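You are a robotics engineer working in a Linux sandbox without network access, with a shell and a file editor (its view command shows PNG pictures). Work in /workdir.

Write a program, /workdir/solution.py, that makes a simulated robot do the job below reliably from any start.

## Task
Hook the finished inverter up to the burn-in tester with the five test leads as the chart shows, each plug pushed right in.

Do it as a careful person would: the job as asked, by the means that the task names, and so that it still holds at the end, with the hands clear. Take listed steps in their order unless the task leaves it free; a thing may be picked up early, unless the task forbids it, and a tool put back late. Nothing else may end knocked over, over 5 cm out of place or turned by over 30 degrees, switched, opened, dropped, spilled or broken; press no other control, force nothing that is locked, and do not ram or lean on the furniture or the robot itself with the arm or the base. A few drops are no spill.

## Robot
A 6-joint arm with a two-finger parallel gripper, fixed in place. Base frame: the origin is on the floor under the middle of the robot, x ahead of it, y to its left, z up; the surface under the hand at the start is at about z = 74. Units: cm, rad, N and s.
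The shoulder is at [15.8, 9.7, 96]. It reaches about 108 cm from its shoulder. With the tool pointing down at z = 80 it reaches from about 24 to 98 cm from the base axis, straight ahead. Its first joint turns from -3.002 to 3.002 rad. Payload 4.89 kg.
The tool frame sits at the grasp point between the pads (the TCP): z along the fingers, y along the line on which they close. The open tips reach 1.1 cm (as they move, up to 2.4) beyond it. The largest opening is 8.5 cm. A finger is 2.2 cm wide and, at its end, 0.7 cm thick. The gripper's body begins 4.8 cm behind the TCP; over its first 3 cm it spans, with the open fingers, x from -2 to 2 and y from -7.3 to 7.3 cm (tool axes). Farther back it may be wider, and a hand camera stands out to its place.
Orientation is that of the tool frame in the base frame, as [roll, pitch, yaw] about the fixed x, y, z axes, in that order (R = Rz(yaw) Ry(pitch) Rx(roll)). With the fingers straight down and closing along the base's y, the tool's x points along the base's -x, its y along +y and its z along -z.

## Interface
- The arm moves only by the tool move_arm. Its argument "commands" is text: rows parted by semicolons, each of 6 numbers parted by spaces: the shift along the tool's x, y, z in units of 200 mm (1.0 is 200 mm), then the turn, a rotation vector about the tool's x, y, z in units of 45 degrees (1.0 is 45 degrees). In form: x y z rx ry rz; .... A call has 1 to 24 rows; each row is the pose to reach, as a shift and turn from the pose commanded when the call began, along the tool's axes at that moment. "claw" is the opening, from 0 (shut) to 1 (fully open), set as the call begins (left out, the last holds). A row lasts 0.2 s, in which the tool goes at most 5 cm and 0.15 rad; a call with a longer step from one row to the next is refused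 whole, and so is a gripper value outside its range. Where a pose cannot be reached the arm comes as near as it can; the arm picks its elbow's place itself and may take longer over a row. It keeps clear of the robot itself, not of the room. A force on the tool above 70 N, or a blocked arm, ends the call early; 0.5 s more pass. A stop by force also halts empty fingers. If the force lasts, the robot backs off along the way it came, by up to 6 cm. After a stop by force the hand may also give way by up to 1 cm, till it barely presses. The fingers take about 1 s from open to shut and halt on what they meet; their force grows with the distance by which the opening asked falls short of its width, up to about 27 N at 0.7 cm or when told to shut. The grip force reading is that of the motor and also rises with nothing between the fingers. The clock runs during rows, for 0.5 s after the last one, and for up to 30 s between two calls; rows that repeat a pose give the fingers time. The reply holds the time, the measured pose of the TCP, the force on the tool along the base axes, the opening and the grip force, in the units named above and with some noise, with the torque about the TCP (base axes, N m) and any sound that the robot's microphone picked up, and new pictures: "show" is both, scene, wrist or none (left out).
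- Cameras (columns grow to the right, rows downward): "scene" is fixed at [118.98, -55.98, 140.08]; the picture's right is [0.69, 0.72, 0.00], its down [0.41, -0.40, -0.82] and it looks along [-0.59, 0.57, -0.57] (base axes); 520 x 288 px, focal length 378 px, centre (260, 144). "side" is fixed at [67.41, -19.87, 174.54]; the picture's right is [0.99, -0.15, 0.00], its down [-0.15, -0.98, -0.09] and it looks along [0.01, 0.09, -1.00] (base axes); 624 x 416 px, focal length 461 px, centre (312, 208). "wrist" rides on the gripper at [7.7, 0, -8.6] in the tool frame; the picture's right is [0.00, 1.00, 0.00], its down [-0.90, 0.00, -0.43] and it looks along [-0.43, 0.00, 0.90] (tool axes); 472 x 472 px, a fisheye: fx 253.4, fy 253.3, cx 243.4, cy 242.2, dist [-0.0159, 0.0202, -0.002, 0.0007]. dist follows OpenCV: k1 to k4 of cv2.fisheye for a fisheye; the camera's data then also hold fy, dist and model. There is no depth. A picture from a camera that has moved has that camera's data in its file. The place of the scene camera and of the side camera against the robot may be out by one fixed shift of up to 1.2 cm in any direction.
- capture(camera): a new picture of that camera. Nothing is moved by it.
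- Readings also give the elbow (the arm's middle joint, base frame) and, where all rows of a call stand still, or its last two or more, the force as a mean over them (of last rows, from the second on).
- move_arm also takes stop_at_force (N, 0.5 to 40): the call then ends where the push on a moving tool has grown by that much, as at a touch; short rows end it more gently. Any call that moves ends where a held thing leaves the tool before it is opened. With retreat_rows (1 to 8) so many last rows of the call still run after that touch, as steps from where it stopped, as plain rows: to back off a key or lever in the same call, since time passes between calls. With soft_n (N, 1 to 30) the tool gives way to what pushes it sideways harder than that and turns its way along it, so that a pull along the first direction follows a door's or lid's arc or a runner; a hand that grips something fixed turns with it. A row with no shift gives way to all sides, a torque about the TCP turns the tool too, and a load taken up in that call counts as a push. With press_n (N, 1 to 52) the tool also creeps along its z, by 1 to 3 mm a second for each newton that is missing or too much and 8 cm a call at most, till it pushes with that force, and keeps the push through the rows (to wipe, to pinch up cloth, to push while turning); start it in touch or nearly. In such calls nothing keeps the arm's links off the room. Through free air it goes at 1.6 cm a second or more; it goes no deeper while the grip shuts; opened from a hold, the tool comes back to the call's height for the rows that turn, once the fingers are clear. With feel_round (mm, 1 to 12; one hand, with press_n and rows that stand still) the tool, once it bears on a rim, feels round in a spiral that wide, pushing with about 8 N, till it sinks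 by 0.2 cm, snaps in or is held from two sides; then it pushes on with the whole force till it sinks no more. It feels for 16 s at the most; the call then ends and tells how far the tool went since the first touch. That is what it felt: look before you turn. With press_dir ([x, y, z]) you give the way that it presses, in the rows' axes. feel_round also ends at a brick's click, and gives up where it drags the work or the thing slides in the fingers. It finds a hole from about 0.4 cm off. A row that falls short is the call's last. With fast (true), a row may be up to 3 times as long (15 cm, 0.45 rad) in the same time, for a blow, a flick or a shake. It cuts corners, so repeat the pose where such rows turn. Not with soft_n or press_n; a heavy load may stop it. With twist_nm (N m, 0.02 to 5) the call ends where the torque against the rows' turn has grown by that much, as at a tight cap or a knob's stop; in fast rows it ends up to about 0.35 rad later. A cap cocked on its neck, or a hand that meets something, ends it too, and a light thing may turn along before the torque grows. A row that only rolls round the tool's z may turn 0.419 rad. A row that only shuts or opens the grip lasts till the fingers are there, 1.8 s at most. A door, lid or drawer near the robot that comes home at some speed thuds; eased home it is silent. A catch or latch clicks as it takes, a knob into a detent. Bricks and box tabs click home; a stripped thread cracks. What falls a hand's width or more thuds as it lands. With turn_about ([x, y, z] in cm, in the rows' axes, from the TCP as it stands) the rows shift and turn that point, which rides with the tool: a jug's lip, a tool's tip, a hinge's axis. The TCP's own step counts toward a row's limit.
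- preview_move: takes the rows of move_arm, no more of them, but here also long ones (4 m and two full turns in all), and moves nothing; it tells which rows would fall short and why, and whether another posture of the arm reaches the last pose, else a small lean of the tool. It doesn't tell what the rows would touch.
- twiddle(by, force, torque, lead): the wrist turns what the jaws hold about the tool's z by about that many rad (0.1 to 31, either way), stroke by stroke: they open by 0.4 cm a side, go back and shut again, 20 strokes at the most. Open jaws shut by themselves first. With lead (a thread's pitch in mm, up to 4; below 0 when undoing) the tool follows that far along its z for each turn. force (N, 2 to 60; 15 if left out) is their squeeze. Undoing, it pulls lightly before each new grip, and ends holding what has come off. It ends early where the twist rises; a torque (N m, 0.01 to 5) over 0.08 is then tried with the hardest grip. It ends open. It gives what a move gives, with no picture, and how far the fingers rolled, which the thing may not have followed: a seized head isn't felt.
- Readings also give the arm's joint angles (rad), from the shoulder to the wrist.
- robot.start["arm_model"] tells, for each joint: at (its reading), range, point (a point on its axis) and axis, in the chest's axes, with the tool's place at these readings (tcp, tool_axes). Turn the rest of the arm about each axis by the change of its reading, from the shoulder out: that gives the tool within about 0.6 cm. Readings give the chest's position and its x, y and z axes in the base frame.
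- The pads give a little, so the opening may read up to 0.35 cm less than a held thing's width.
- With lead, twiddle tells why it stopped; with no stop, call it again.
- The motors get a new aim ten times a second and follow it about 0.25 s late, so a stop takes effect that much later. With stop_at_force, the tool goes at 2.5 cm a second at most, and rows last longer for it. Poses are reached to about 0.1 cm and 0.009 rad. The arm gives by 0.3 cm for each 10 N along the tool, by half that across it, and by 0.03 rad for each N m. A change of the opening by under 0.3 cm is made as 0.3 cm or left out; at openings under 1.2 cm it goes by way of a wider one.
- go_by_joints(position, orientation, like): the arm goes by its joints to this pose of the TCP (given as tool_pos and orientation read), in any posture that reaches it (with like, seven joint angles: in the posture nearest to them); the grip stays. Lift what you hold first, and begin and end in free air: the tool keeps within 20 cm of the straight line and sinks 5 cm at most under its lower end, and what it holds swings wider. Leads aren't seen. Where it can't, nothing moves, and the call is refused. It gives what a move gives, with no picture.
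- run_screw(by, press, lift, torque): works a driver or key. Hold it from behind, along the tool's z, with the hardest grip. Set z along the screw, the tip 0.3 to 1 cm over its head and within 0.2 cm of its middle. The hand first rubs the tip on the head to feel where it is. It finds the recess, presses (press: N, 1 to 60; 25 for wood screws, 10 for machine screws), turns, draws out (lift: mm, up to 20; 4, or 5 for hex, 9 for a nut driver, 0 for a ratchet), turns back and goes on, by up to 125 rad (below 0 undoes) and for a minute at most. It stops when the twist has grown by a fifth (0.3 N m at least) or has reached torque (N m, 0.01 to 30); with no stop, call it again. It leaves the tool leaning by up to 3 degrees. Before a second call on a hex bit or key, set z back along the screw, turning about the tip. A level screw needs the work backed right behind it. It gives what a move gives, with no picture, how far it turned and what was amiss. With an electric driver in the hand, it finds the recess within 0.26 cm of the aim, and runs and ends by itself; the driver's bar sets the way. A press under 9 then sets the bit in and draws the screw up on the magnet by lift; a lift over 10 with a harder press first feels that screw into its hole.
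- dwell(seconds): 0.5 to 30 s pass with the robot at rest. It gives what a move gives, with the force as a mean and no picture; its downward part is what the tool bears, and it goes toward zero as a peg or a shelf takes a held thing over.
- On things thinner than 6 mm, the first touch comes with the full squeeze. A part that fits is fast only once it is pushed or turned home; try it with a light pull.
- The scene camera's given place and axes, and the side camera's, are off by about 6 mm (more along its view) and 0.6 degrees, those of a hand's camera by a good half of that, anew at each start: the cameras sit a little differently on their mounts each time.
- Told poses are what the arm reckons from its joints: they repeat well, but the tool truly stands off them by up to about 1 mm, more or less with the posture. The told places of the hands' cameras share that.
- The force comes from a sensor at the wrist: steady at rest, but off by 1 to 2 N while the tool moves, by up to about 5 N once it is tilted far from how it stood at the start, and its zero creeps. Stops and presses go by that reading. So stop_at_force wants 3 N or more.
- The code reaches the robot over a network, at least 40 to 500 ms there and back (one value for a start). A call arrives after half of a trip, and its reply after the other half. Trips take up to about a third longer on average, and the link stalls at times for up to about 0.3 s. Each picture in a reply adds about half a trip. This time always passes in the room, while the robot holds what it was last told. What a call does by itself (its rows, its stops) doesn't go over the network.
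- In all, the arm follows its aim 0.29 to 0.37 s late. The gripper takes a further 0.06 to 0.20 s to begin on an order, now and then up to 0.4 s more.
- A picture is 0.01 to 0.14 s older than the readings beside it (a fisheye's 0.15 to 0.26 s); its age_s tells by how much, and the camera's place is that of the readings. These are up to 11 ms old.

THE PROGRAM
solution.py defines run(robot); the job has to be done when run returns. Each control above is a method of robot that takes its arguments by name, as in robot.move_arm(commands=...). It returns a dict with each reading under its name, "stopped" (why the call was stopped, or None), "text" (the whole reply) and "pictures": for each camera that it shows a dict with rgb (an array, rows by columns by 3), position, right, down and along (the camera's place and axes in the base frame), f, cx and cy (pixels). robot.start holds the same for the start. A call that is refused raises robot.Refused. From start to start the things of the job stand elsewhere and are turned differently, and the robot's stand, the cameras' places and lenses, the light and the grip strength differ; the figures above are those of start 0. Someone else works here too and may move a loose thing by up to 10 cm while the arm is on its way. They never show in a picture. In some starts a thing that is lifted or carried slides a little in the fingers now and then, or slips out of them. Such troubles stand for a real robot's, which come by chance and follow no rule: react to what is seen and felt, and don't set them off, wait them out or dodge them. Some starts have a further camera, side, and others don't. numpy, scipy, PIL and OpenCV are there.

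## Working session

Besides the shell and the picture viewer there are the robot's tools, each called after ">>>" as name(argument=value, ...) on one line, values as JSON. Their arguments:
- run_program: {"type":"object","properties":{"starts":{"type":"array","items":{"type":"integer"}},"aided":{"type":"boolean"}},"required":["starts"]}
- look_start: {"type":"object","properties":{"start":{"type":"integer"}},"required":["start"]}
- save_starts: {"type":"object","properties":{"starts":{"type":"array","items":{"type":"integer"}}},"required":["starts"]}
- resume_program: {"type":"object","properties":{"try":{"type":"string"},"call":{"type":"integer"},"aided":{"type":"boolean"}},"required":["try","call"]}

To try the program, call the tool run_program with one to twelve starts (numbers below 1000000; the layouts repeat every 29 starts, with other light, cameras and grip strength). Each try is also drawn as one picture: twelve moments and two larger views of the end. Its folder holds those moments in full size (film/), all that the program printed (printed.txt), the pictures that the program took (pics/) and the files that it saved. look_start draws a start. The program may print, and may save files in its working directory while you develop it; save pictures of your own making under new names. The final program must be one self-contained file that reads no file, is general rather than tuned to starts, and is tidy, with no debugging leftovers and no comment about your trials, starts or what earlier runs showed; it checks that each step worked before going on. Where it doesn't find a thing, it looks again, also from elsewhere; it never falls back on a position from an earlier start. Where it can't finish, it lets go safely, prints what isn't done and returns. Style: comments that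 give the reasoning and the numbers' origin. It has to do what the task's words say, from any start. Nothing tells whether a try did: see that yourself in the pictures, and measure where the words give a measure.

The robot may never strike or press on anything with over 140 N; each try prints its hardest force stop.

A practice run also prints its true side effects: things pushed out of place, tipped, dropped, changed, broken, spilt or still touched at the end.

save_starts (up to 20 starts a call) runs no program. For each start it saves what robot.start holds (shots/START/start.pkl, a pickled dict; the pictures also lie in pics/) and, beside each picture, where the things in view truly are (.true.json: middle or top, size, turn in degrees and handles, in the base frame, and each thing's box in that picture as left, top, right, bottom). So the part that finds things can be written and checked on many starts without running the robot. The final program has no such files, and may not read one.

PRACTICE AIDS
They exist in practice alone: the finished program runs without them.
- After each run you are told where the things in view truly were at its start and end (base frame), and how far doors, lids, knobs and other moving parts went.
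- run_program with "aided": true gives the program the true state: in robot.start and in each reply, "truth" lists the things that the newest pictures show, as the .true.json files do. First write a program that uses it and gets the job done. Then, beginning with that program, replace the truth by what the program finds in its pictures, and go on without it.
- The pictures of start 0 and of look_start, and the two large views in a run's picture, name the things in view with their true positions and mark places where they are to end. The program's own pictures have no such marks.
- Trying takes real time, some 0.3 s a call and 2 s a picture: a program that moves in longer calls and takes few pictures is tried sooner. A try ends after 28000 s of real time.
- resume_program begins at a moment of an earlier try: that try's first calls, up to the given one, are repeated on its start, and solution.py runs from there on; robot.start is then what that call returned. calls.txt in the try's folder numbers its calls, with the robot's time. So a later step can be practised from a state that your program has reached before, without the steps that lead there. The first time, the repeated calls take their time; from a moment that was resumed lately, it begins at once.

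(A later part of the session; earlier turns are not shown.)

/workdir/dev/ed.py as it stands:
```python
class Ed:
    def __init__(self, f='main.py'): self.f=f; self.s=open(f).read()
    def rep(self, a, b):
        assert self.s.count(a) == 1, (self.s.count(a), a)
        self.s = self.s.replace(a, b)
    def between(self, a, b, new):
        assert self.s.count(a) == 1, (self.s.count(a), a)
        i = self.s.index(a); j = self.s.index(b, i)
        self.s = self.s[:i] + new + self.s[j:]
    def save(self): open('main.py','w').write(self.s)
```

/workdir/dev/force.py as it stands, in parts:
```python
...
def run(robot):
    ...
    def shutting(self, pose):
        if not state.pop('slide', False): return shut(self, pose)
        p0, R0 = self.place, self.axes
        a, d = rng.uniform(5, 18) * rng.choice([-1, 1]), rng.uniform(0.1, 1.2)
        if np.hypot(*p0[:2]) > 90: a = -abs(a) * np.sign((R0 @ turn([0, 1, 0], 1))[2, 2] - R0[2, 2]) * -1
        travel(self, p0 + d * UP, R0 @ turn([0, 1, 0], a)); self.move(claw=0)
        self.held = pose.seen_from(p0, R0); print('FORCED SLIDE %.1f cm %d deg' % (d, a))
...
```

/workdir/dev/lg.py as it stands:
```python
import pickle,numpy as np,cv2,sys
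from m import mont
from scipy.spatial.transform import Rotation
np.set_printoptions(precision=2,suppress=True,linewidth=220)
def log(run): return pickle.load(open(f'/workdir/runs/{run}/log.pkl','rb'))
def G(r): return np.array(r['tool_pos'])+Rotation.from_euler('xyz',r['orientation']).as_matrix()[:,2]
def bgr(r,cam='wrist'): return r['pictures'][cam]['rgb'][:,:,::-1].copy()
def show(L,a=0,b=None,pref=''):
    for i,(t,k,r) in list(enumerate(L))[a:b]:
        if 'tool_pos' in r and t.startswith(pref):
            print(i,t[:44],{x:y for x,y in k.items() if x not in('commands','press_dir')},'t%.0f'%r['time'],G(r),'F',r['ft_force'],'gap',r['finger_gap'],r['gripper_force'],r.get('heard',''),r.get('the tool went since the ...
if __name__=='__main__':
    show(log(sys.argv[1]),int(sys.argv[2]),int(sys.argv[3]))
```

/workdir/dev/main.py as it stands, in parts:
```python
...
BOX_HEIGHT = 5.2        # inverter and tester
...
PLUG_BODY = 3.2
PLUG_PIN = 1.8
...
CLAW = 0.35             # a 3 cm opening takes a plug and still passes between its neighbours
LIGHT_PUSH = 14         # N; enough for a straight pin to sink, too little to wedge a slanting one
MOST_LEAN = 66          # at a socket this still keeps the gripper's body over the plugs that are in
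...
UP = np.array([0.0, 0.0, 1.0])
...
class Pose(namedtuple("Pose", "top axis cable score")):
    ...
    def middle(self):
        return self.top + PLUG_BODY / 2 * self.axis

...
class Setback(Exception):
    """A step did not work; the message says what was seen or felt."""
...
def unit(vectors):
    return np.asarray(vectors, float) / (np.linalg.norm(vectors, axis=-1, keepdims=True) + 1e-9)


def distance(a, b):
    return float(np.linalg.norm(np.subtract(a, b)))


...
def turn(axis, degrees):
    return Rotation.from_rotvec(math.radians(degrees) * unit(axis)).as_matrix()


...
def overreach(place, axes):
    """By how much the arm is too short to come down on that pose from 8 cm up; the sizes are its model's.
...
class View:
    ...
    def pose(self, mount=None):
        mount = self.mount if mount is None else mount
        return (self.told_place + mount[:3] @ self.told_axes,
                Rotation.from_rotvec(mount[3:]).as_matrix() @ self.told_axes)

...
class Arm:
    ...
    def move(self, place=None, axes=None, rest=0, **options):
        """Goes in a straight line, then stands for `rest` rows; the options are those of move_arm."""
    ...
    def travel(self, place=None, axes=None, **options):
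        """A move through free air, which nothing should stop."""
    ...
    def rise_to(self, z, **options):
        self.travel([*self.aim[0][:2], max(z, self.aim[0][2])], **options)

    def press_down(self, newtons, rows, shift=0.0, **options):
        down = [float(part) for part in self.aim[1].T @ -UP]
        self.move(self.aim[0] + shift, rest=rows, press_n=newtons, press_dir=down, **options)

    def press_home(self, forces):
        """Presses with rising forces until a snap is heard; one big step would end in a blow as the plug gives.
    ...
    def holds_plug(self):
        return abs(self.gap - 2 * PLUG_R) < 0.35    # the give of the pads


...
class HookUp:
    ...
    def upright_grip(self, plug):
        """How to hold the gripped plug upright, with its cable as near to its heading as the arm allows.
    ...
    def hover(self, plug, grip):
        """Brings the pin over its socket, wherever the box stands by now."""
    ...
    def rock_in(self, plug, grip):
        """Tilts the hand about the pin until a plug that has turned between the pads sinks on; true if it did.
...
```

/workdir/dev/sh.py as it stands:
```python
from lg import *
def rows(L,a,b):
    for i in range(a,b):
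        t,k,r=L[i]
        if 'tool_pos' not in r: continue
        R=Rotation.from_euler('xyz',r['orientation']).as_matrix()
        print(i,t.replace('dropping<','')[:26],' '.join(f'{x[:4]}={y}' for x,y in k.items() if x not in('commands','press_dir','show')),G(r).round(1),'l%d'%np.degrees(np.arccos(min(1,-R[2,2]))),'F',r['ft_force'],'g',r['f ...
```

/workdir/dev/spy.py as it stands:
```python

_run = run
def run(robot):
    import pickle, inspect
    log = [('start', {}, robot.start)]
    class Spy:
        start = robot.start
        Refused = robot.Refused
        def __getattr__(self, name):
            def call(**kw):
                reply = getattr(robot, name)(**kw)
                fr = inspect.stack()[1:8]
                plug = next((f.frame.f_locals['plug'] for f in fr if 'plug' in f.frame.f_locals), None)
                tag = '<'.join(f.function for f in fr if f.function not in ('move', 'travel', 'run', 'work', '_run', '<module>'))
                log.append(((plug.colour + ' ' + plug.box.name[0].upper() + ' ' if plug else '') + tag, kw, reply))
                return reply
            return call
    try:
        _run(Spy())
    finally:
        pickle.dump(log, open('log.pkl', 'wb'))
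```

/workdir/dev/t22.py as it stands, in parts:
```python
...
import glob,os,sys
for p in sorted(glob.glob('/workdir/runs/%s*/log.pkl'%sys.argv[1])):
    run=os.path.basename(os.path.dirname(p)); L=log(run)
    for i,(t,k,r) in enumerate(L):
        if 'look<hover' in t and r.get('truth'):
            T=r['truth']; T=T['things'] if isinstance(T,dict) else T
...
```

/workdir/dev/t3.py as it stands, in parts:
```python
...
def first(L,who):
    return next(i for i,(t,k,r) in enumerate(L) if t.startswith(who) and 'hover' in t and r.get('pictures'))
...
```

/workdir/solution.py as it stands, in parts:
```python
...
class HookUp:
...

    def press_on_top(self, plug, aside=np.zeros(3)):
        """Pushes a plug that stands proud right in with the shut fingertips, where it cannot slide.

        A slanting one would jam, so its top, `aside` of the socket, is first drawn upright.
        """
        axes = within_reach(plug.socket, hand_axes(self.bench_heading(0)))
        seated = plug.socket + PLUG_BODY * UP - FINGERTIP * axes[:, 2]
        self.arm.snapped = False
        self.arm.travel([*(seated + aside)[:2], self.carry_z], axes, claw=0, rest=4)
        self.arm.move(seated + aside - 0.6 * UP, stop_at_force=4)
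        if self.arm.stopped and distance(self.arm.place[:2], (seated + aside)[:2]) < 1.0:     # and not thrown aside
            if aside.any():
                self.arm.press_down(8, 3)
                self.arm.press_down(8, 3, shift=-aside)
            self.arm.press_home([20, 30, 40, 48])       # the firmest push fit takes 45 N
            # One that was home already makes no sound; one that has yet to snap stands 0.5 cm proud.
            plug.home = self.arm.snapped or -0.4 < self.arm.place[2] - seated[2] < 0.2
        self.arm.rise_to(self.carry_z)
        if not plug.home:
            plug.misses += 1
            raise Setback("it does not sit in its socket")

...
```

View /workdir/view/a.png

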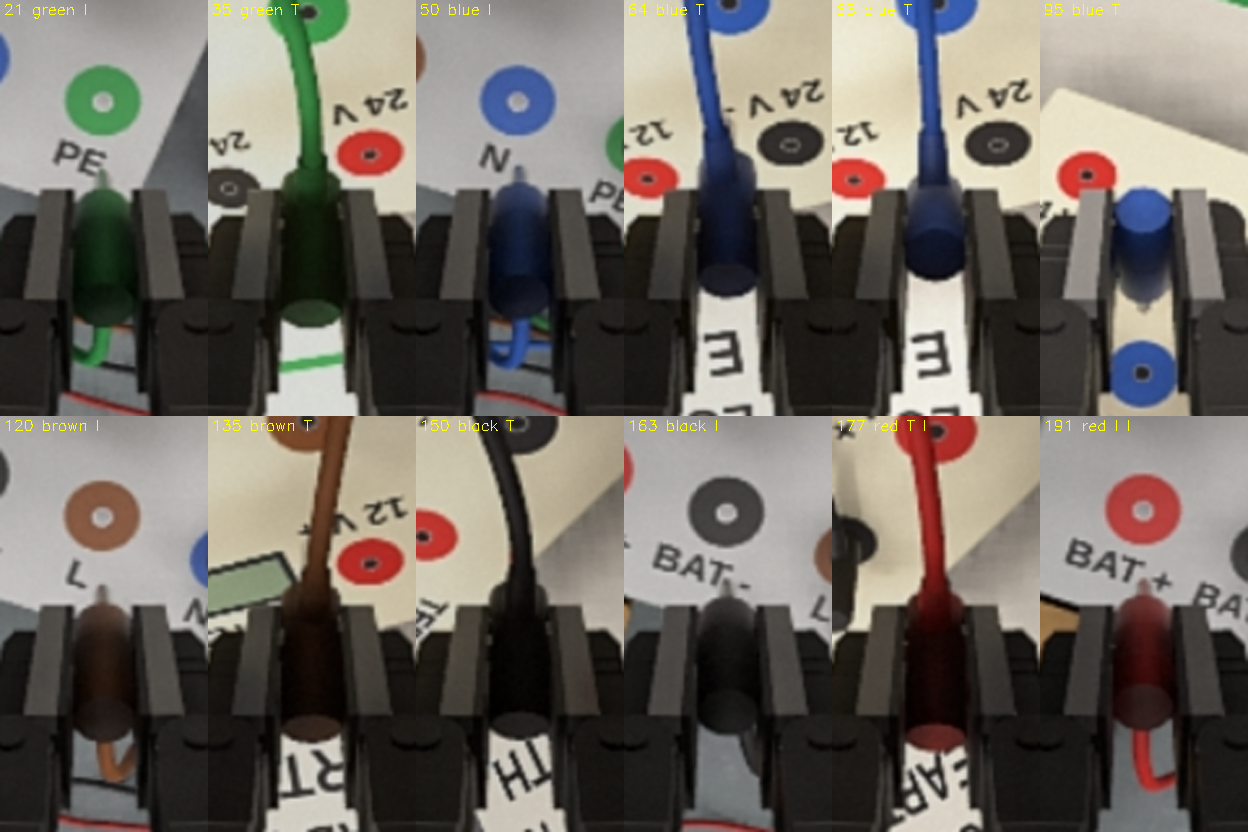

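```bash
cd /workdir/dev; python - <<'E'
from ed import Ed
e=Ed()
e.between('''        grip = self.upright_grip(plug)
        for spiral in (4, 8):''','''    def rock_in(self, plug, grip):''','''        grip = self.upright_grip(plug)
        self.hover(plug, grip)
        self.arm.snapped = False
        depth = self.find_hole(plug.socket - grip.tip)
        if depth > PLUG_PIN + 0.6 or not self.arm.holds_plug():
            raise Setback("it gave way in the fingers")
        if depth < 1.0 and not self.rock_in(plug, grip):
            raise Setback("the pin jams in the hole")
        self.arm.press_home(forces)
        plug.home = self.arm.snapped
        self.arm.move(claw=CLAW)
        self.arm.rise_to(self.carry_z)

    def find_hole(self, mouth):
        """How deep the pin gets under a light push; with the grip point at `mouth` it should be level with the panel.

        A spiral would drag a plug that has slid in the fingers further askew, so for such a one taps come first.
        """
        proud = max(self.arm.touch(mouth - 0.8 * UP) - mouth[2], 0)
        if proud > 1.8:
            raise Setback("it has slid too far in the fingers")
        for feel in (self.tap_along, self.feel_round)[::1 if proud > 0.15 else -1]:
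            depth = feel(mouth + proud * UP)
            if depth > 0.25:
                return depth
        raise Setback("the pin did not find the hole")

    def feel_round(self, mouth):
        """Searches 0.4 cm round `mouth`; gives the pin's depth."""
        if distance(self.arm.place[:2], mouth[:2]) > 0.5:
            self.arm.travel(mouth + 0.8 * UP)
            self.arm.touch(mouth - 0.8 * UP)
        self.arm.press_down(LIGHT_PUSH, 9, feel_round=4)
        return mouth[2] - self.arm.place[2] if self.arm.stopped else 0

    def tap_along(self, mouth):
        """Searches along the line on which a pin swings between the pads; gives the pin's depth.

        The hole takes a pin from 0.15 cm off, so taps 0.2 cm apart do not skip it.
        """
        line = unit(np.cross(self.arm.axes[:, 1], UP))
        taps = []
        for offset in sorted(np.arange(-7, 8) * 0.2, key=abs):
            self.arm.travel(mouth + offset * line + 0.9 * UP)
            self.arm.touch(mouth + offset * line - 0.9 * UP)
            taps.append(self.arm.place)
            lowest, highest = min(taps, key=itemgetter(2)), max(taps, key=itemgetter(2))
            if highest[2] - lowest[2] > 0.3:
                if lowest is not taps[-1]:
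                    self.arm.travel(lowest + 1.2 * UP)
                    self.arm.touch(lowest - 0.5 * UP)
                self.arm.press_down(LIGHT_PUSH, 7)
                return highest[2] - self.arm.place[2]
        return 0

''')
e.rep('''    def lower_to(self, place):
        """Lowers the open hand; it ends 0.1 cm short of any touch, as shutting moves the tips on."""
        self.move(place - 0.1 * UP, stop_at_force=4)
''','''    def touch(self, place):
        """Goes toward a place until something is felt over the sensor's 2 N of error; gives the height reached."""
        self.move(place, stop_at_force=4)
        return self.place[2]

    def lower_to(self, place):
        """Lowers the open hand; it ends 0.1 cm short of any touch, as shutting moves the tips on."""
        self.touch(place - 0.1 * UP)
''')
e.rep('''            self.arm.move(caught - 1.0 * UP, stop_at_force=5)
            touch = self.arm.place[2]
''','''            touch = self.arm.touch(caught - 1.0 * UP)
''')
e.rep('''            if self.arm.snapped or self.arm.held.lean - tilt < -MOST_LEAN - 7:
                continue
            axes = grip.axes @ turn([0, 1, 0], tilt)
            caught = pin - axes @ lever
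''','''            axes = grip.axes @ turn([0, 1, 0], tilt)
            caught = pin - axes @ lever
            if self.arm.snapped or self.arm.held.lean - tilt < -MOST_LEAN - 7 or overreach(caught, axes) > 1:
                continue
''')
e.rep("self.arm.move(seated + aside - 0.6 * UP, stop_at_force=4)","self.arm.touch(seated + aside - 0.6 * UP)")
e.rep("self.arm.move([*self.arm.place[:2], self.panel_z - BOX_HEIGHT], stop_at_force=4)","self.arm.touch([*self.arm.place[:2], self.panel_z - BOX_HEIGHT])")
e.rep('''            return (all(distance(pose.middle[:2], top[:2]) > 1.2 for top in lookalikes)
''','''            body = np.linspace(pose.top, pose.top + PLUG_BODY * pose.axis, 5)
            return (all(distance(point[:2], top[:2]) > 1.05 for point in body for top in lookalikes)
''')
e.save()
E
grep -n "stop_at_force" main.py; python -c "import main"; sed -i 's/rng.uniform(5, 18)/rng.uniform(3, 15)/; s/^NDROPS, NSLIDES, EXTRA = .*/NDROPS, NSLIDES, EXTRA = 5, 5, 4/' force.py
cat > lean.py <<'E'

_run2 = run
def run(robot):
    import pickle
    dump = pickle.dump
    pickle.dump = lambda log, f: dump([(t, k, {x: y for x, y in r.items() if x != 'pictures'}) for t, k, r in log], f)
    try: _run2(robot)
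    finally: pickle.dump = dump
E
cat main.py force.py spy.py lean.py > ../solution.py
```

```text
660:        self.move(place, stop_at_force=4)
```

>>> run_program(starts=[402,405,406], aided=true)

```text
start 402: the program ran to its end; ended at 418 s after 220 calls; force stops 0; side effects: none; picture: runs/042_start402/film.png
truly, at the start (base frame, cm): red test lead middle [79.0, -9.7, 75.1]; red plug middle [58.5, -9.8, 76.9], turned 0.0 degrees; red plug middle [99.5, -9.8, 76.9], turned 180.0 degrees; black test lead middle [79.0, -6.9, 75.0]; black plug middle [55.9, -7.1, 76.9], turned 0.0 degrees; black plug middle [102.1, -7.1, 76.9], turned 180.0 degrees; brown test lead middle [79.0, -4.3, 75.1]; brown plug middle [58.5, -4.4, 76.9], turned 0.0 degrees; brown plug middle [99.5, -4.4, 76.9], turned 180.0 degrees; blue test lead middle [79.0, -1.5, 75.0]; blue plug middle [55.9, -1.7, 76.9], turned 0.0 degrees; blue plug middle [102.1, -1.7, 76.9], turned -180.0 degrees; green test lead middle [79.0, 1.1, 75.1]; green plug middle [58.5, 1.0, 76.9], turned 0.0 degrees; green plug middle [99.5, 1.0, 76.9], turned 180.0 degrees; finished inverter middle [65.5, 11.6, 76.6], turned 0.0 degrees
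truly, at the end (base frame, cm): red test lead middle [73.4, -0.5, 76.2]; red plug middle [58.5, -9.8, 76.9], turned -2.0 degrees; red plug middle [84.5, 14.8, 79.9], turned -145.0 degrees; black test lead middle [77.5, 2.5, 77.6]; black plug middle [62.1, 8.6, 79.9], turned -58.0 degrees; black plug middle [89.8, 14.8, 79.9], turned -143.0 degrees; brown test lead middle [80.9, 1.0, 76.9]; brown plug middle [66.3, 8.6, 79.9], turned -68.0 degrees; brown plug middle [95.2, 8.6, 79.9], turned -106.0 degrees; blue test lead middle [76.2, -0.9, 76.7]; blue plug middle [70.5, 8.6, 79.9], turned -75.0 degrees; blue plug middle [89.8, 8.6, 79.9], turned -109.0 degrees; green test lead middle [79.2, -0.1, 76.4]; green plug middle [74.7, 8.6, 79.9], turned -76.0 degrees; green plug middle [84.5, 8.6, 80.0], turned -106.0 degrees; burn-in tester middle [92.5, 11.6, 76.6], turned 0.0 degrees
FORCED SLIDE 0.6 cm -4 deg
FORCED SLIDE 0.2 cm -8 deg
FORCED SLIDE 0.7 cm -10 deg
FORCED SLIDE 0.8 cm 11 deg
FORCED SLIDE 0.9 cm -4 deg
ALL RECOVERED

start 405: the program ran to its end; ended at 490 s after 273 calls; force stops 0; side effects: none; picture: runs/042_start405/film.png
truly, at the start (base frame, cm): red test lead middle [74.0, -4.7, 75.1]; red plug middle [53.5, -4.8, 76.9], turned 0.0 degrees; red plug middle [94.5, -4.8, 76.9], turned 180.0 degrees; black test lead middle [74.0, -2.0, 75.0]; black plug middle [50.9, -2.1, 76.9], turned 0.0 degrees; black plug middle [97.1, -2.1, 76.9], turned 180.0 degrees; brown test lead middle [74.0, 0.7, 75.1]; brown plug middle [53.5, 0.6, 76.9], turned 0.0 degrees; brown plug middle [94.5, 0.6, 76.9], turned 180.0 degrees; blue test lead middle [74.0, 3.4, 75.0]; blue plug middle [50.9, 3.3, 76.9], turned 0.0 degrees; blue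 plug middle [97.1, 3.3, 76.9], turned 180.0 degrees; green test lead middle [74.0, 6.1, 75.1]; green plug middle [53.5, 6.0, 76.9], turned 0.0 degrees; green plug middle [94.5, 6.0, 76.9], turned 180.0 degrees; finished inverter middle [60.5, 16.6, 76.6], turned 0.0 degrees
truly, at the end (base frame, cm): red test lead middle [65.8, 8.9, 77.5]; red plug middle [52.9, 13.6, 79.9], turned -72.0 degrees; red plug middle [79.5, 19.8, 79.9], turned -144.0 degrees; black test lead middle [71.7, 7.2, 77.6]; black plug middle [57.1, 13.6, 79.9], turned -58.0 degrees; black plug middle [84.8, 19.8, 79.9], turned -140.0 degrees; brown test lead middle [75.8, 6.0, 76.8]; brown plug middle [61.3, 13.6, 79.9], turned -69.0 degrees; brown plug middle [90.2, 13.6, 79.9], turned -109.0 degrees; blue test lead middle [70.8, 4.1, 76.9]; blue plug middle [65.5, 13.6, 79.9], turned -76.0 degrees; blue plug middle [84.8, 13.6, 79.9], turned -145.0 degrees; green test lead middle [74.3, 5.0, 76.3]; green plug middle [69.7, 13.6, 79.9], turned -77.0 degrees; green plug middle [79.5, 13.6, 79.9], turned -105.0 degrees; finished inverter middle [60.5, 16.6, 76.6], turned 0.0 degrees
FORCED SLIDE 1.2 cm -7 deg
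FORCED SLIDE 0.5 cm -3 deg
The blue lead's plug for the tester: the pin jams in the hole.
 found [79.3  8.2 80. ] tilt 90 pin 7 sc 0.59 err [-0.09  0.03  0.21] z 79.8 tilt 90
 HOME 2
FORCED SLIDE 0.6 cm 4 deg
FORCED SLIDE 0.1 cm 7 deg
FORCED SLIDE 0.5 cm 14 deg
ALL RECOVERED

start 406: the program ran to its end; ended at 470 s after 250 calls; force stops 0; side effects: none; picture: runs/042_start406/film.png
truly, at the start (base frame, cm): red test lead middle [69.0, -14.7, 75.1]; red plug middle [48.5, -14.8, 76.9], turned 0.0 degrees; red plug middle [89.5, -14.8, 76.9], turned 180.0 degrees; black test lead middle [69.0, -12.0, 75.0]; black plug middle [45.9, -12.1, 76.9], turned 0.0 degrees; black plug middle [92.1, -12.1, 76.9], turned 180.0 degrees; brown test lead middle [69.0, -9.3, 75.1]; brown plug middle [48.5, -9.4, 76.9], turned 0.0 degrees; brown plug middle [89.5, -9.4, 76.9], turned 180.0 degrees; blue test lead middle [69.0, -6.6, 75.0]; blue plug middle [45.9, -6.7, 76.9], turned 0.0 degrees; blue plug middle [92.1, -6.7, 76.9], turned 180.0 degrees; green test lead middle [69.0, -3.9, 75.1]; green plug middle [48.5, -4.0, 76.9], turned 0.0 degrees; green plug middle [89.5, -4.0, 76.9], turned 180.0 degrees; light switch rocker middle [45.0, 33.3, 119.3], turned to 7.0 degrees (shut -7.0, open 7.0)
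truly, at the end (base frame, cm): red test lead middle [69.0, -14.7, 75.1]; red plug middle [48.5, -14.8, 76.9], turned 0.0 degrees; red plug middle [89.5, -14.8, 76.9], turned 180.0 degrees; black test lead middle [69.0, -12.1, 75.0]; black plug middle [45.9, -12.1, 76.9], turned 0.0 degrees; black plug middle [92.1, -12.1, 76.9], turned 180.0 degrees; brown test lead middle [69.0, -9.4, 75.1]; brown plug middle [48.5, -9.4, 76.9], turned 0.0 degrees; brown plug middle [89.5, -9.4, 76.9], turned 180.0 degrees; blue test lead middle [65.9, -2.5, 77.3]; blue plug middle [58.4, 10.0, 79.8], turned -168.0 degrees; blue plug middle [79.8, 3.6, 79.9], turned -109.0 degrees; green test lead middle [69.5, -4.6, 76.4]; green plug middle [64.7, 3.6, 79.9], turned -73.0 degrees; green plug middle [74.5, 3.6, 79.9], turned -109.0 degrees; finished inverter middle [55.5, 6.6, 76.6], turned 0.0 degrees
truly, parts that move: light switch rocker turns from -7 (shut) to 7 (open) degrees: 7 at the start, 7 to 7 on the way, 7 at the end
FORCED SLIDE 0.7 cm 6 deg
FORCED SLIDE 0.5 cm 9 deg
The blue lead's plug for the inverter: it does not sit in its socket.
 found [61.9  2.1 80. ] tilt 75 pin -73 sc 0.12 err [ 0.4  -1.66  0.01] z 80.0 tilt 93
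The blue lead's plug for the inverter: the fingers could not get hold of it.
 found [62.   2.1 80. ] tilt 75 pin -74 sc 0.11 err [ 0.43 -1.67  0.01] z 80.0 tilt 93
The blue lead's plug for the inverter: the fingers could not get hold of it.
 found [62.   2.1 80. ] tilt 90 pin 104 sc 0.12 err [-0.13  0.14  0.23] z 80.0 tilt 93
The blue lead's plug for the inverter: it is held awkwardly and is first laid on its box.
 found [59.   8.2 79.8] tilt 90 pin 82 sc 0.38 err [-0.03  0.03  0.25] z 79.8 tilt 90
The blue lead's plug for the inverter: the arm was stopped on its way: stopped in row 2: the held thing left the tool; the commanded pose is now the measured one.
GAVE UP
```

```bash
cd /workdir/dev; cp main_v7.py ../solution.py; cat > t23.py <<'E'
from sh import *
import glob,os,sys
for p in sorted(glob.glob('/workdir/runs/%s*/log.pkl'%sys.argv[1])):
    run=os.path.basename(os.path.dirname(p)); L=log(run); cur=None; outs=[]
    for i,(t,k,r) in enumerate(L):
        if 'look<hover' in t:
            R=Rotation.from_euler('xyz',r['orientation']).as_matrix(); h=np.cross(R[:,1],[0,0,1]); g0=G(r)
            T=r.get('truth') or []; T=T['things'] if isinstance(T,dict) else T
            c=[x for x in T if x['name']==t.split()[0]+' plug' and np.linalg.norm(np.array(x['centre'])-G(r))<5]
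            cur=['%s %d %s l%d t%s:'%(run[-3:],i,t[:3]+t.split()[1],np.degrees(np.arccos(min(1,-R[2,2]))),c[0].get('tilt') if c else '?')]; outs.append(cur)
        elif cur is not None and ('push_in' in t or 'press_on_top' in t or 'find_hole' in t):
            g=G(r); w='R' if 'rock_in' in t else 'T' if 'press_on_top' in t else ''
            if k.get('stop_at_force'): cur.append('%s%.1f/%.2f'%(w,(g-g0)@h,g[2]-83))
            elif k.get('press_n'): cur.append('%s%d>%.1f%s'%('F' if k.get('feel_round') else 'P',k['press_n'],g[2]-83,'*' if 'snap' in str(r.get('heard')) else ''))
    for c in outs:
        if not(len(c)<=5 and c[2:] and c[2][0]=='F' and c[-1][-1]=='*'): print(' '.join(c).replace('0.','.'))
E
python t23.py 042
```

```text
402 22 greI l0 t4: .0/.69 -.1/.66 -.2/.64 .1/.65 -.5/.64 .4/.04 P14>-.1 R-.0/-.12 P14>-.7 P22>-1.2*
402 79 bluT l19 t9: -.1/-.25 F14>-.8 R-.0/-1.03 P14>-1.6 P22>-2.0*
402 98 broI l0 t12: .0/1.00 -.0/.99 -.2/.95 .2/.96 -.4/.93 .4/.90 -.6/.89 .6/.84 -.8/.82 .8/.80 -1.0/.78 1.0/.78 -1.2/.75 1.2/.74 -1.4/.72 1.3/.67 P14>.3 R.0/.59 P14>-.1 P22>-.9*
402 174 blaI l0 t8: -.0/.83 -.0/.82 -.3/.84 .1/.81 -.4/.78 .3/.78 -.6/.25 P14>.2 R-.1/.05 P14>-.5 P22>-1.0*
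402 205 redT l19 t4: .1/.85 .1/.84 -.1/.84 .4/.45 P14>.1 R.1/.01 P14>-.6 P22>-1.0*
405 36 greT l19 t7: .0/.85 -.1/.86 -.2/.83 .1/.84 -.5/.82 .4/.68 -.7/.82 .5/.26 P14>.3 R-.0/.06 P14>-.6 P22>-1.0*
405 84 bluT l19 t3: .1/-.16 F14>-.9 R-.1/-.67 P14>-1.0 R-.5/-.32 P14>-.3 R.3/-.48 P14>-.5 R-.9/-.31 P14>-.3 R.8/-.44 P14>-.4
405 130 bluT l64 t2: -.0/1.07 F14>.2 R-.0/.15 P14>-.3 T-1.1/1.39 P20>.8*
405 152 broI l0 t5: .0/.68 .0/.67 -.1/.65 .2/.64 -.3/-.04 P14>-.1 R.1/.36 P14>-.8 P22>-1.1*
405 206 blaI l0 t7: .0/.16 F14>-.4 R-.1/-.59 P14>-1.1 P22>-1.6*
405 240 redI l0 t14: .0/.53 .0/.53 -.2/.54 .3/.51 -.4/.50 .5/.49 -.5/.48 .7/.48 -.8/.46 .9/.42 -.9/.42 1.1/.44 -1.1/-.03 P14>-.0 R-.0/-.07 P14>-.9 P22>-1.1*
406 36 greT l20 t10: -.1/.94 -.1/.95 -.4/.92 .1/.94 -.6/.90 .3/.92 -.8/.37 P14>.4 R-.2/.23 P14>-.3 P22>-.8*
406 67 bluI l0 t3: .1/1.80 .1/1.77 -.1/1.78 .3/1.76 -.3/1.73 .6/1.68 -.5/1.68 .7/1.63 -.7/1.58 .9/1.55 -.9/1.52 1.1/1.48 P14>1.4 R.1/1.35 P14>1.3 R-.6/1.24 P14>1.2 R.8/1.21 P14>1.1 R-1.3/1.05 P14>1.0 R1.4/.79 P14>-.1 P22>-1.7 P30>-2.3 P40>-2.3 T.3/.52
```

```bash
cd /workdir; md5sum solution.py dev/main_v7.py dev/main.py; wc -l solution.py dev/main.py; ls; ls dev; df -h . | tail -1
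```

```text
07f7be1c60fcce0f3a295ea51267b9b6  solution.py
07f7be1c60fcce0f3a295ea51267b9b6  dev/main_v7.py
9b8e7d918c6d20f68b1892d1817c7fab  dev/main.py
  1242 solution.py
  1281 dev/main.py
  2523 total
dev
pics
runs
shots
solution.py
start0
view
aided005.py
arm.py
build.py
calib.py
cam.py
chart.py
drops.py
dv.py
e1.py
e2.py
e3.py
ed.py
edit.py
edit1.py
exp.py
exph.py
fake.py
force.py
hb.py
ih.py
ih_data.py
keep411
lean.py
lg.py
lib0.py
lib1.py
logs.py
loose.py
m.py
main.py
main_v1.py
main_v2.py
main_v3.py
main_v4.py
main_v5.py
main_v6.py
main_v7.py
mont.py
mounts.pkl
p0.py
p411.py
plugs.py
rep.py
rp.py
rs.py
sh.py
sight.py
spy.py
st.py
survey_run.py
t1.py
t10.py
t11.py
t12.py
t13.py
t14.py
t15.py
t16.py
t17.py
t18.py
t19.py
t2.py
t20.py
t21.py
t22.py
t23.py
t3.py
t4.py
t5.py
t6.py
t7.py
t8.py
t9.py
tail.txt
tl.py
tl2.py
tl3.py
tl4.py
tv.py
tw.py
watch.py
/dev/vda        252G  3.9G   78G   5% /
```

```bash
cd /workdir/dev; sed -n 1,420p main.py
```

```text
"""Hooks the inverter up to the burn-in tester with the five test leads, as the chart shows.

The wrist camera surveys the bench and calibrates itself on the coloured socket rings. The names on
the chart are matched with the names printed at the sockets. Each plug is then drawn from its rack,
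felt into its socket and pressed until it is heard to snap. A plug that slips away is searched for,
picked up and stood upright again. Lengths are in cm, angles in degrees.
"""
import contextlib
import functools
import itertools
import math
from collections import namedtuple
from operator import itemgetter

import cv2
import numpy as np
from scipy import ndimage
from scipy.optimize import least_squares
from scipy.spatial.transform import Rotation

# Sizes of the equipment, measured in calibrated pictures.
BENCH_Z = 74.0          # from the task; a first guess only, the survey triangulates the height
BOX_HEIGHT = 5.2        # inverter and tester
RING_R = 1.15           # coloured ring round a socket; the chart's dots are as large
LABEL_OFFSET = 2.1      # a socket's name is printed this far in front of it
PLUG_R = 0.65
PLUG_BODY = 3.2
PLUG_PIN = 1.8
SLEEVE_AT = 2.3         # the cable's sleeve leaves the plug's side this far under its top
RACKED_TOP = 5.4        # top of a plug in its rack, over the bench
CHART_HEIGHT = 27.0
CHART_AT = (0, 16.5, 8)     # a point of the chart from the middle of the sockets: along their row, back and up

# The hand.
GRIP_AHEAD = 1.0        # the grip point, the middle of the shut pads, lies this far beyond the TCP
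FINGERTIP = 1.4         # and the shut tips this far beyond the grip point (2.4 beyond the TCP)
FINGER_HALF = 1.1       # half a finger's width
GRIP_DEPTH = 1.2        # grip point under a plug's top: the tips then stay 0.6 over rack or panel
CLAW = 0.35             # a 3 cm opening takes a plug and still passes between its neighbours
LIGHT_PUSH = 14         # N; enough for a straight pin to sink, too little to wedge a slanting one
MOST_LEAN = 66          # at a socket this still keeps the gripper's body over the plugs that are in
SHOULDER = (6, 0, 96)   # on the first joint's axis, by the arm's model
ROW_SHIFT, ROW_TURN = 4.5, 0.14     # cm and rad a row, a little under move_arm's limits

HUES = {"red": 0.0, "brown": 22.0, "green": 130.0, "blue": 222.0}
HUE_WINDOWS = {"red": 8.0, "brown": 5.0, "green": 20.0, "blue": 20.0}   # the racks' wood is 11 from brown
COLOURS = [*HUES, "black"]
SURE = 0.18             # a stray plug's score when body and sleeve show by 0.6 and 0.4
MOST_TRIES = 9          # for each plug; laying a stray one aside and taking it again count as two
UP = np.array([0.0, 0.0, 1.0])
LEVEL = np.eye(3)

Ring = namedtuple("Ring", "place colour rim rgb")
Grip = namedtuple("Grip", "axes tip")   # for going in: the tool's axes, and from the grip point to the pin's tip
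Way = namedtuple("Way", "drawbacks place axes")     # to take a stray plug; the gravest drawback comes first


class Pose(namedtuple("Pose", "top axis cable score")):
    """Of a plug: its top face, the ways toward its pin and along its cable, and how clearly it showed."""

    @property
    def middle(self):
        return self.top + PLUG_BODY / 2 * self.axis

    @property
    def tip(self):
        return self.top + (PLUG_BODY + PLUG_PIN) * self.axis

    def seen_from(self, place, axes):
        return Pose(*np.array([self.top - place, self.axis, self.cable]) @ axes, self.score)

    @property
    def lean(self):
        """For a pose in the tool's axes: the hand's lean at which the plug is upright."""
        return math.degrees(math.atan2(self.axis[0], self.axis[2]))


class Setback(Exception):
    """A step did not work; the message says what was seen or felt."""


# ---------------------------------------------------------------- geometry

def unit(vectors):
    return np.asarray(vectors, float) / (np.linalg.norm(vectors, axis=-1, keepdims=True) + 1e-9)


def distance(a, b):
    return float(np.linalg.norm(np.subtract(a, b)))


def heading(vector):
    return math.degrees(math.atan2(vector[1], vector[0]))


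def compass(degrees):
    return np.array([math.cos(math.radians(degrees)), math.sin(math.radians(degrees)), 0.0])


def wrap(degrees):
    return (degrees + 180) % 360 - 180


def turn(axis, degrees):
    return Rotation.from_rotvec(math.radians(degrees) * unit(axis)).as_matrix()


def spokes(count):
    return np.array([compass(360 * k / count) for k in range(count)])


def grid(centre, half_u, half_v, step, axes=LEVEL):
    """Points of a plane, laid out like a picture: axes[0] to the right, axes[1] upward."""
    u, v = np.meshgrid(np.arange(-half_u, half_u, step), np.arange(half_v, -half_v, -step))
    return centre + u[..., None] * axes[0] + v[..., None] * axes[1]


def peaks(score, least, size):
    found = zip(*np.nonzero((score >= least) & (score == ndimage.maximum_filter(score, size))))
    return sorted(found, key=lambda at: -score[at])


def ramp(value, low, high):
    return np.clip((value - low) / (high - low), 0, 1)


def hand_axes(yaw, lean=0.0, toward=None):
    """Tool axes with the fingers down and the camera behind them, looking toward the heading `yaw`.

    The fingers lean by `lean` toward the heading `toward`, by default `yaw`.
    """
    hinge = np.cross(compass(yaw if toward is None else toward), UP)
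    return turn(hinge, lean) @ turn(UP, yaw) @ np.diag([-1.0, 1.0, -1.0])


def overreach(place, axes):
    """By how much the arm is too short to come down on that pose from 8 cm up; the sizes are its model's.

    The wrist is 25.2 cm behind the grip point and 13.4 cm beside the arm's plane. In that plane a link of
    10 cm, square to the tool, joins it to the long links. Of their 81.7 cm, 0.7 are kept in hand.
    """
    wrist = place + 8 * UP - 25.2 * axes[:, 2] - SHOULDER
    outward = compass(heading(wrist) - math.degrees(math.asin(min(13.4 / np.hypot(*wrist[:2]), 1))))
    link = 10 * unit([-axes[2, 2], axes[:, 2] @ outward])
    return max(distance([wrist @ outward, wrist[2]], link) - 81.0, 0)


def within_reach(place, axes):
    """Those tool axes, leaning away from the robot as far as the reach demands: 2.3 degrees for each cm."""
    return turn(np.cross(place, UP), 2.3 * overreach(place, axes)) @ axes


def wrist_roll(place, yaw):
    """Roughly the angle of the arm's last joint, which stops at 175; the arm's plane is 15 off the hand."""
    return wrap(yaw - heading(place) + 15)


def allowed_yaw(place, yaw):
    return yaw - wrist_roll(place, yaw) + np.clip(wrist_roll(place, yaw), -165, 165)


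def crowding(points, place, axes):
    """How many of the points lie in the hand at that pose, opened to CLAW; the tips' last 0.3 cm may touch.

    The outline is that of body, linkage, knuckles and fingers; a bar across the body holds the camera.
    """
    x, y, z = ((points - place) @ axes).T
    stations = (-8.8, -5.8, -3.3, -2.7, 0.2, FINGERTIP - 0.3)
    gripper = ((np.abs(x) < np.interp(z, stations, (3.8, 2.0, 1.2, 1.2, 1.2, 1.2), right=0))
               & (np.abs(y) < np.interp(z, stations, (6.6, 6.0, 4.9, 3.0, 2.75, 2.3))))
    between_fingers = (np.abs(y) < 0.9) & (z > -3.3)
    bar = (-6.7 < x) & (x < 9.3) & (np.abs(y) < 2.3) & (z < -9.3)
    return int(np.sum(gripper & ~between_fingers | bar))


# ---------------------------------------------------------------- pictures

class View:
    """A picture with its camera. `mount` corrects the told pose: a shift and a turn in camera axes."""

    def __init__(self, picture, mount):
        self.rgb = picture["rgb"].astype(np.float32)
        self.told_place = np.array(picture["position"], float)
        self.told_axes = Rotation.from_matrix([picture["right"], picture["down"], picture["along"]]).as_matrix()
        self.focal = np.array([picture["f"], picture.get("fy", picture["f"])])
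        self.centre = np.array([picture["cx"], picture["cy"]])
        self.dist = picture.get("dist")
        self.mount = mount

    def without_gripper(self):
        """Blanks the wrist picture's dark corners and the wedge that the fingers fill (in rad off axis)."""
        rows, cols = np.indices(self.rgb.shape[:2])
        right, down = (cols - self.centre[0]) / self.focal[0], (rows - self.centre[1]) / self.focal[1]
        fingers = down > 0.055 + 0.5 * np.maximum(np.abs(right) - 0.22, 0)
        self.rgb[fingers | (np.hypot(right, down) > 1.1)] = np.nan
        return self

    def pose(self, mount=None):
        mount = self.mount if mount is None else mount
        return (self.told_place + mount[:3] @ self.told_axes,
                Rotation.from_rotvec(mount[3:]).as_matrix() @ self.told_axes)

    def project(self, points, mount=None):
        place, axes = self.pose(mount)
        local = (points - place) @ axes.T
        off_axis = np.maximum(np.hypot(local[..., 0], local[..., 1]), 1e-9)
        if self.dist is None:
            radius = off_axis / np.maximum(local[..., 2], 1e-3)
        else:
            angle = np.minimum(np.arctan2(off_axis, local[..., 2]), 1.6)
            radius = angle * np.polyval([*self.dist[::-1], 1.0], angle ** 2)
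        return local[..., :2] * (radius / off_axis)[..., None] * self.focal + self.centre

    def sample(self, points, image=None):
        """The colours (or `image`'s values) at a two-dimensional array of points; NaN out of sight."""
        pixels = self.project(points).astype(np.float32)
        return cv2.remap(self.rgb if image is None else image, pixels[..., 0], pixels[..., 1], cv2.INTER_LINEAR,
                         borderValue=(np.nan,) * 3)

    def shows(self, place, radius):
        return bool(np.isfinite(self.sample(place + radius * spokes(8)[None])).all())


def hsv(rgb):
    """Hue in degrees, saturation from 0 to 1 and value from 0 to 255."""
    flat = np.nan_to_num(rgb).astype(np.float32).reshape(1, -1, 3)
    return np.moveaxis(cv2.cvtColor(flat, cv2.COLOR_RGB2HSV).reshape(np.shape(rgb)), -1, 0)


def name_colour(rgb):
    hue, saturation, _ = hsv(rgb)
    return "black" if saturation < 0.3 else min(HUES, key=lambda name: abs(wrap(hue - HUES[name])))


# ---------------------------------------------------------------- sockets

def fit_rim(view, centre, axes):
    """Fits a circle to the dark-to-light edge round `centre`; gives its middle and the share of rim on it."""
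    ways = spokes(48)
    radii = RING_R + np.arange(-0.5, 0.51, 0.025)
    terms = np.c_[ways[:, :2], np.ones(len(ways))]      # shift in the plane, change of radius
    for _ in range(2):
        profiles = view.sample(centre + (ways @ axes)[:, None] * radii[:, None]).sum(-1)
        edge = np.nan_to_num(ndimage.gaussian_filter1d(profiles, 2.0, axis=1, order=1))[:, 4:-4]
        weight = np.clip(edge.max(1) / max(np.percentile(edge.max(1), 70), 1e-6), 0, 1)
        found = radii[4:-4][edge.argmax(1)] - RING_R
        fit = np.zeros(3)
        for tolerance in (0.3, 0.2, 0.12, 0.08, 0.05, 0.05):    # a cable across the rim drops out by steps
            trusted = terms.T * weight / (1 + ((found - terms @ fit) / tolerance) ** 2) ** 2
            fit = np.linalg.solve(trusted @ terms + np.diag([0.1, 0.1, 2.0]), trusted @ found)
        centre = centre + fit[:2] @ axes[:2]
    return centre, float(np.mean((np.abs(found - terms @ fit) < 0.09) & (weight > 0.3)))


def find_rings(view, centre, half, least, axes=LEVEL):
    """Coloured discs on a light ground in a plane, with at least the share `least` of their rim in sight."""
    step = 0.15
    points = grid(centre, half, half, step, axes)
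    light = np.log(view.sample(points).min(-1) + 8)

    def light_at(offset):
        warp = np.float32([[1, 0, -offset[0] / step], [0, 1, offset[1] / step]])
        return cv2.warpAffine(light, warp, light.shape[::-1], borderValue=np.nan)

    # Each spoke casts one vote at most, so that a few strong edges cannot pass for a disc.
    votes = [np.clip((light_at(way * (RING_R + 0.3)) - light_at(way * (RING_R - 0.3))) / 0.3, -1, 1)
             for way in spokes(16)]
    rings = []
    for at in peaks(cv2.GaussianBlur(np.nan_to_num(votes).mean(0), (0, 0), 1.0), least, 15):
        place, rim = fit_rim(view, points[at], axes)
        band = view.sample(place + 0.75 * (spokes(24) @ axes)[None])[0]
        if rim >= least and np.isfinite(band).any():
            rgb = np.nanmedian(band, 0)
            rings.append(Ring(place, name_colour(rgb), rim, rgb))
    return rings


def follow_rings(views, centre):
    """For each ring that at least three views agree on, its sightings by the view's index.

    The chart's dots lie in another plane, so they land somewhere else in each view and drop out.
    """
    tracks = []
    for index, view in enumerate(views):
        for ring in find_rings(view, centre, 36, 0.85):
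            near = [track for track in tracks if index not in track
                    and any(distance(ring.place, other.place) < 1.5 for other in track.values())]
            if near:
                near[0][index] = ring
            else:
                tracks.append({index: ring})
    return [track for track in tracks if len(track) >= 3]


def adjust(views, tracks):
    """Fits the rings' places and the camera's mount to all sightings; also gives the misfit in pixels."""
    seen = [[k for k, track in enumerate(tracks) if index in track] for index in range(len(views))]
    pixels = [view.project(np.reshape([tracks[k][index].place for k in seen[index]], (-1, 3)))
              for index, view in enumerate(views)]
    first = np.array([next(iter(track.values())).place for track in tracks])

    def places(guess):
        return np.c_[guess[7:].reshape(-1, 2), np.full(len(tracks), guess[6])]

    def misses(guess):
        return np.concatenate([(view.project(places(guess)[ks], guess[:6]) - at).ravel()
                               for view, ks, at in zip(views, seen, pixels)])

    # Rims are good to 0.2 px; by the task's figures the mount is some 0.35 cm and 0.007 rad off.
    best = least_squares(lambda guess: np.r_[misses(guess) / 0.2, guess[:3] / 0.35, guess[3:6] / 0.007],
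                         np.r_[views[0].mount, first[0, 2], first[:, :2].ravel()], loss="soft_l1", x_scale="jac").x
    return places(best), best[:6], np.percentile(np.abs(misses(best)), 90)


def calibrate(views, centre):
    """Finds the sockets and corrects the views' mount, whose told value is too rough for a 0.4 cm hole.

    The hand is turned differently in each view, so the rings agree only for the true mount.
    """
    for _ in range(2):      # the second round sees the rings through the corrected camera
        tracks = follow_rings(views, centre)
        if len(tracks) < 2 * len(COLOURS):
            raise Setback(f"only {len(tracks)} sockets were seen")
        places, mount, misfit = adjust(views, tracks)
        centre = places.mean(0)
        for view in views:
            view.mount = mount
    # The first and last view show everything, so a box that was moved meanwhile is missing from one.
    if misfit > 1.0 or any(sum(index not in track for track in tracks) > 2 for index in (0, len(views) - 1)):
        raise Setback("the pictures of the sockets do not agree")
    colours = [np.median([ring.rgb for ring in track.values()], 0) for track in tracks]
    return [Ring(place, name_colour(rgb), 1.0, rgb) for place, rgb in zip(places, colours)]


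class Box:
    """The inverter or the tester as a rigid pattern of rings, which someone may shift."""

    def __init__(self, name, rings):
        self.name = name
        self.places = np.array([ring.place for ring in rings])
        self.colours = [ring.colour for ring in rings]

    def laid_on(self, pairs):
        """The pattern, shifted and turned onto pairs of (its socket's index, ring seen)."""
        weights = np.array([ring.rim for _, ring in pairs]) ** 4
        old, new = self.places[[k for k, _ in pairs]], np.array([ring.place for _, ring in pairs])
        old_middle, new_middle = weights @ old / weights.sum(), weights @ new / weights.sum()
        a, b = old - old_middle, new - new_middle
        angle = heading([weights @ np.sum(a * b, 1), weights @ np.cross(a, b)[:, 2]]) if len(pairs) > 1 else 0.0
        return (self.places - old_middle) @ turn(UP, angle).T + new_middle

    def follow(self, view):
        """Updates the box's place from a picture; gives the indices of the sockets that were seen."""
        rings = find_rings(view, self.places.mean(0), 24, 0.5)
        pairs = [(k, ring) for k, colour in enumerate(self.colours) for ring in rings if ring.colour == colour]

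        def agreeing(places):
            return [(k, ring) for k, ring in pairs if distance(places[k], ring.place) < 0.5]

        best = agreeing(self.places)
        for (j, a), (k, b) in itertools.combinations(pairs, 2):
            if j != k and abs(distance(a.place, b.place) - distance(*self.places[[j, k]])) < 0.4:
                others = agreeing(self.laid_on([(j, a), (k, b)]))
                if len(others) > max(len(best), 2):     # any two rings fit somewhere; a move takes three
                    best = others
        if best:
            self.places = self.laid_on(best)
        return [k for k, _ in best]


# ---------------------------------------------------------------- chart

def lettering(view, centre, half_u, half_v, axes):
    """The line of print in a patch, cut to its outline and scaled to one size for comparing.

    Blur makes a minus sign faint, so there is one version for each of two ink thresholds.
    """
    grey = view.sample(grid(centre, half_u, half_v, half_v / 30, axes)).mean(-1)
    if not np.isfinite(grey).all():
        return []
    ink = 1 - grey / (ndimage.grey_closing(grey, 30) + 1)       # closing over half the height leaves bare paper
    versions = []
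    for share in (0.3, 0.45):
        blots, _ = ndimage.label(ink > max(share * np.percentile(ink, 99), 0.05))
        cut = np.r_[0, blots[0], blots[-1], blots[:, 0], blots[:, -1]]      # bits of rings or of other lines
        rows, cols = np.nonzero(~np.isin(blots, cut))
        if len(rows) > 40:
            line = ink[rows.min():rows.max() + 1, cols.min():cols.max() + 1]
            line = cv2.GaussianBlur(cv2.resize(line, (64, 20), interpolation=cv2.INTER_AREA), (0, 0), 1.5)
            versions.append(unit((line - line.mean()).ravel()))
    return versions


def read_chart(view, centre, axes):
    """For each lead's colour, the print at the left (inverter) and right (tester) end of its bar."""
    entries = {}
    for a, b in itertools.permutations(find_rings(view, centre, 22, 0.6, axes), 2):
        span = (b.place - a.place) @ axes[0]
        if a.colour != b.colour or span < 6:
            continue
        paper = view.sample(a.place + 1.5 * (spokes(8) @ axes)[None]).min(-1).max()
        if not (view.sample(np.linspace(a.place, b.place, 20)[None]).min(-1) < 0.7 * paper).all():
            continue
        along = unit(b.place - a.place)
        frame = np.array([along, np.cross(axes[2], along), axes[2]])
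        # The names begin just past the dots and are up to two thirds as long as the bar.
        entries[a.colour] = [lettering(view, dot.place + way * 0.48 * span * along, 0.38 * span, 0.12 * span, frame)
                             for dot, way in ((a, -1), (b, 1))]
    return entries


def named_socket(name, labels):
    """The key of the label that reads like `name`, or None if none clearly does.

    "24 V" correlates with itself by over 0.9 and with "12 V" by up to 0.8, so the bar is high
    where a colour has more sockets than its lead needs.
    """
    scores = {key: max((a @ b for a in name for b in label), default=0.0) for key, label in labels.items()}
    second, best = ([0.0, 0.0] + sorted(scores.values()))[-2:]
    return max(scores, key=scores.get) if best > max(0.86 if len(labels) > 2 else 0.6, second + 0.08) else None
```

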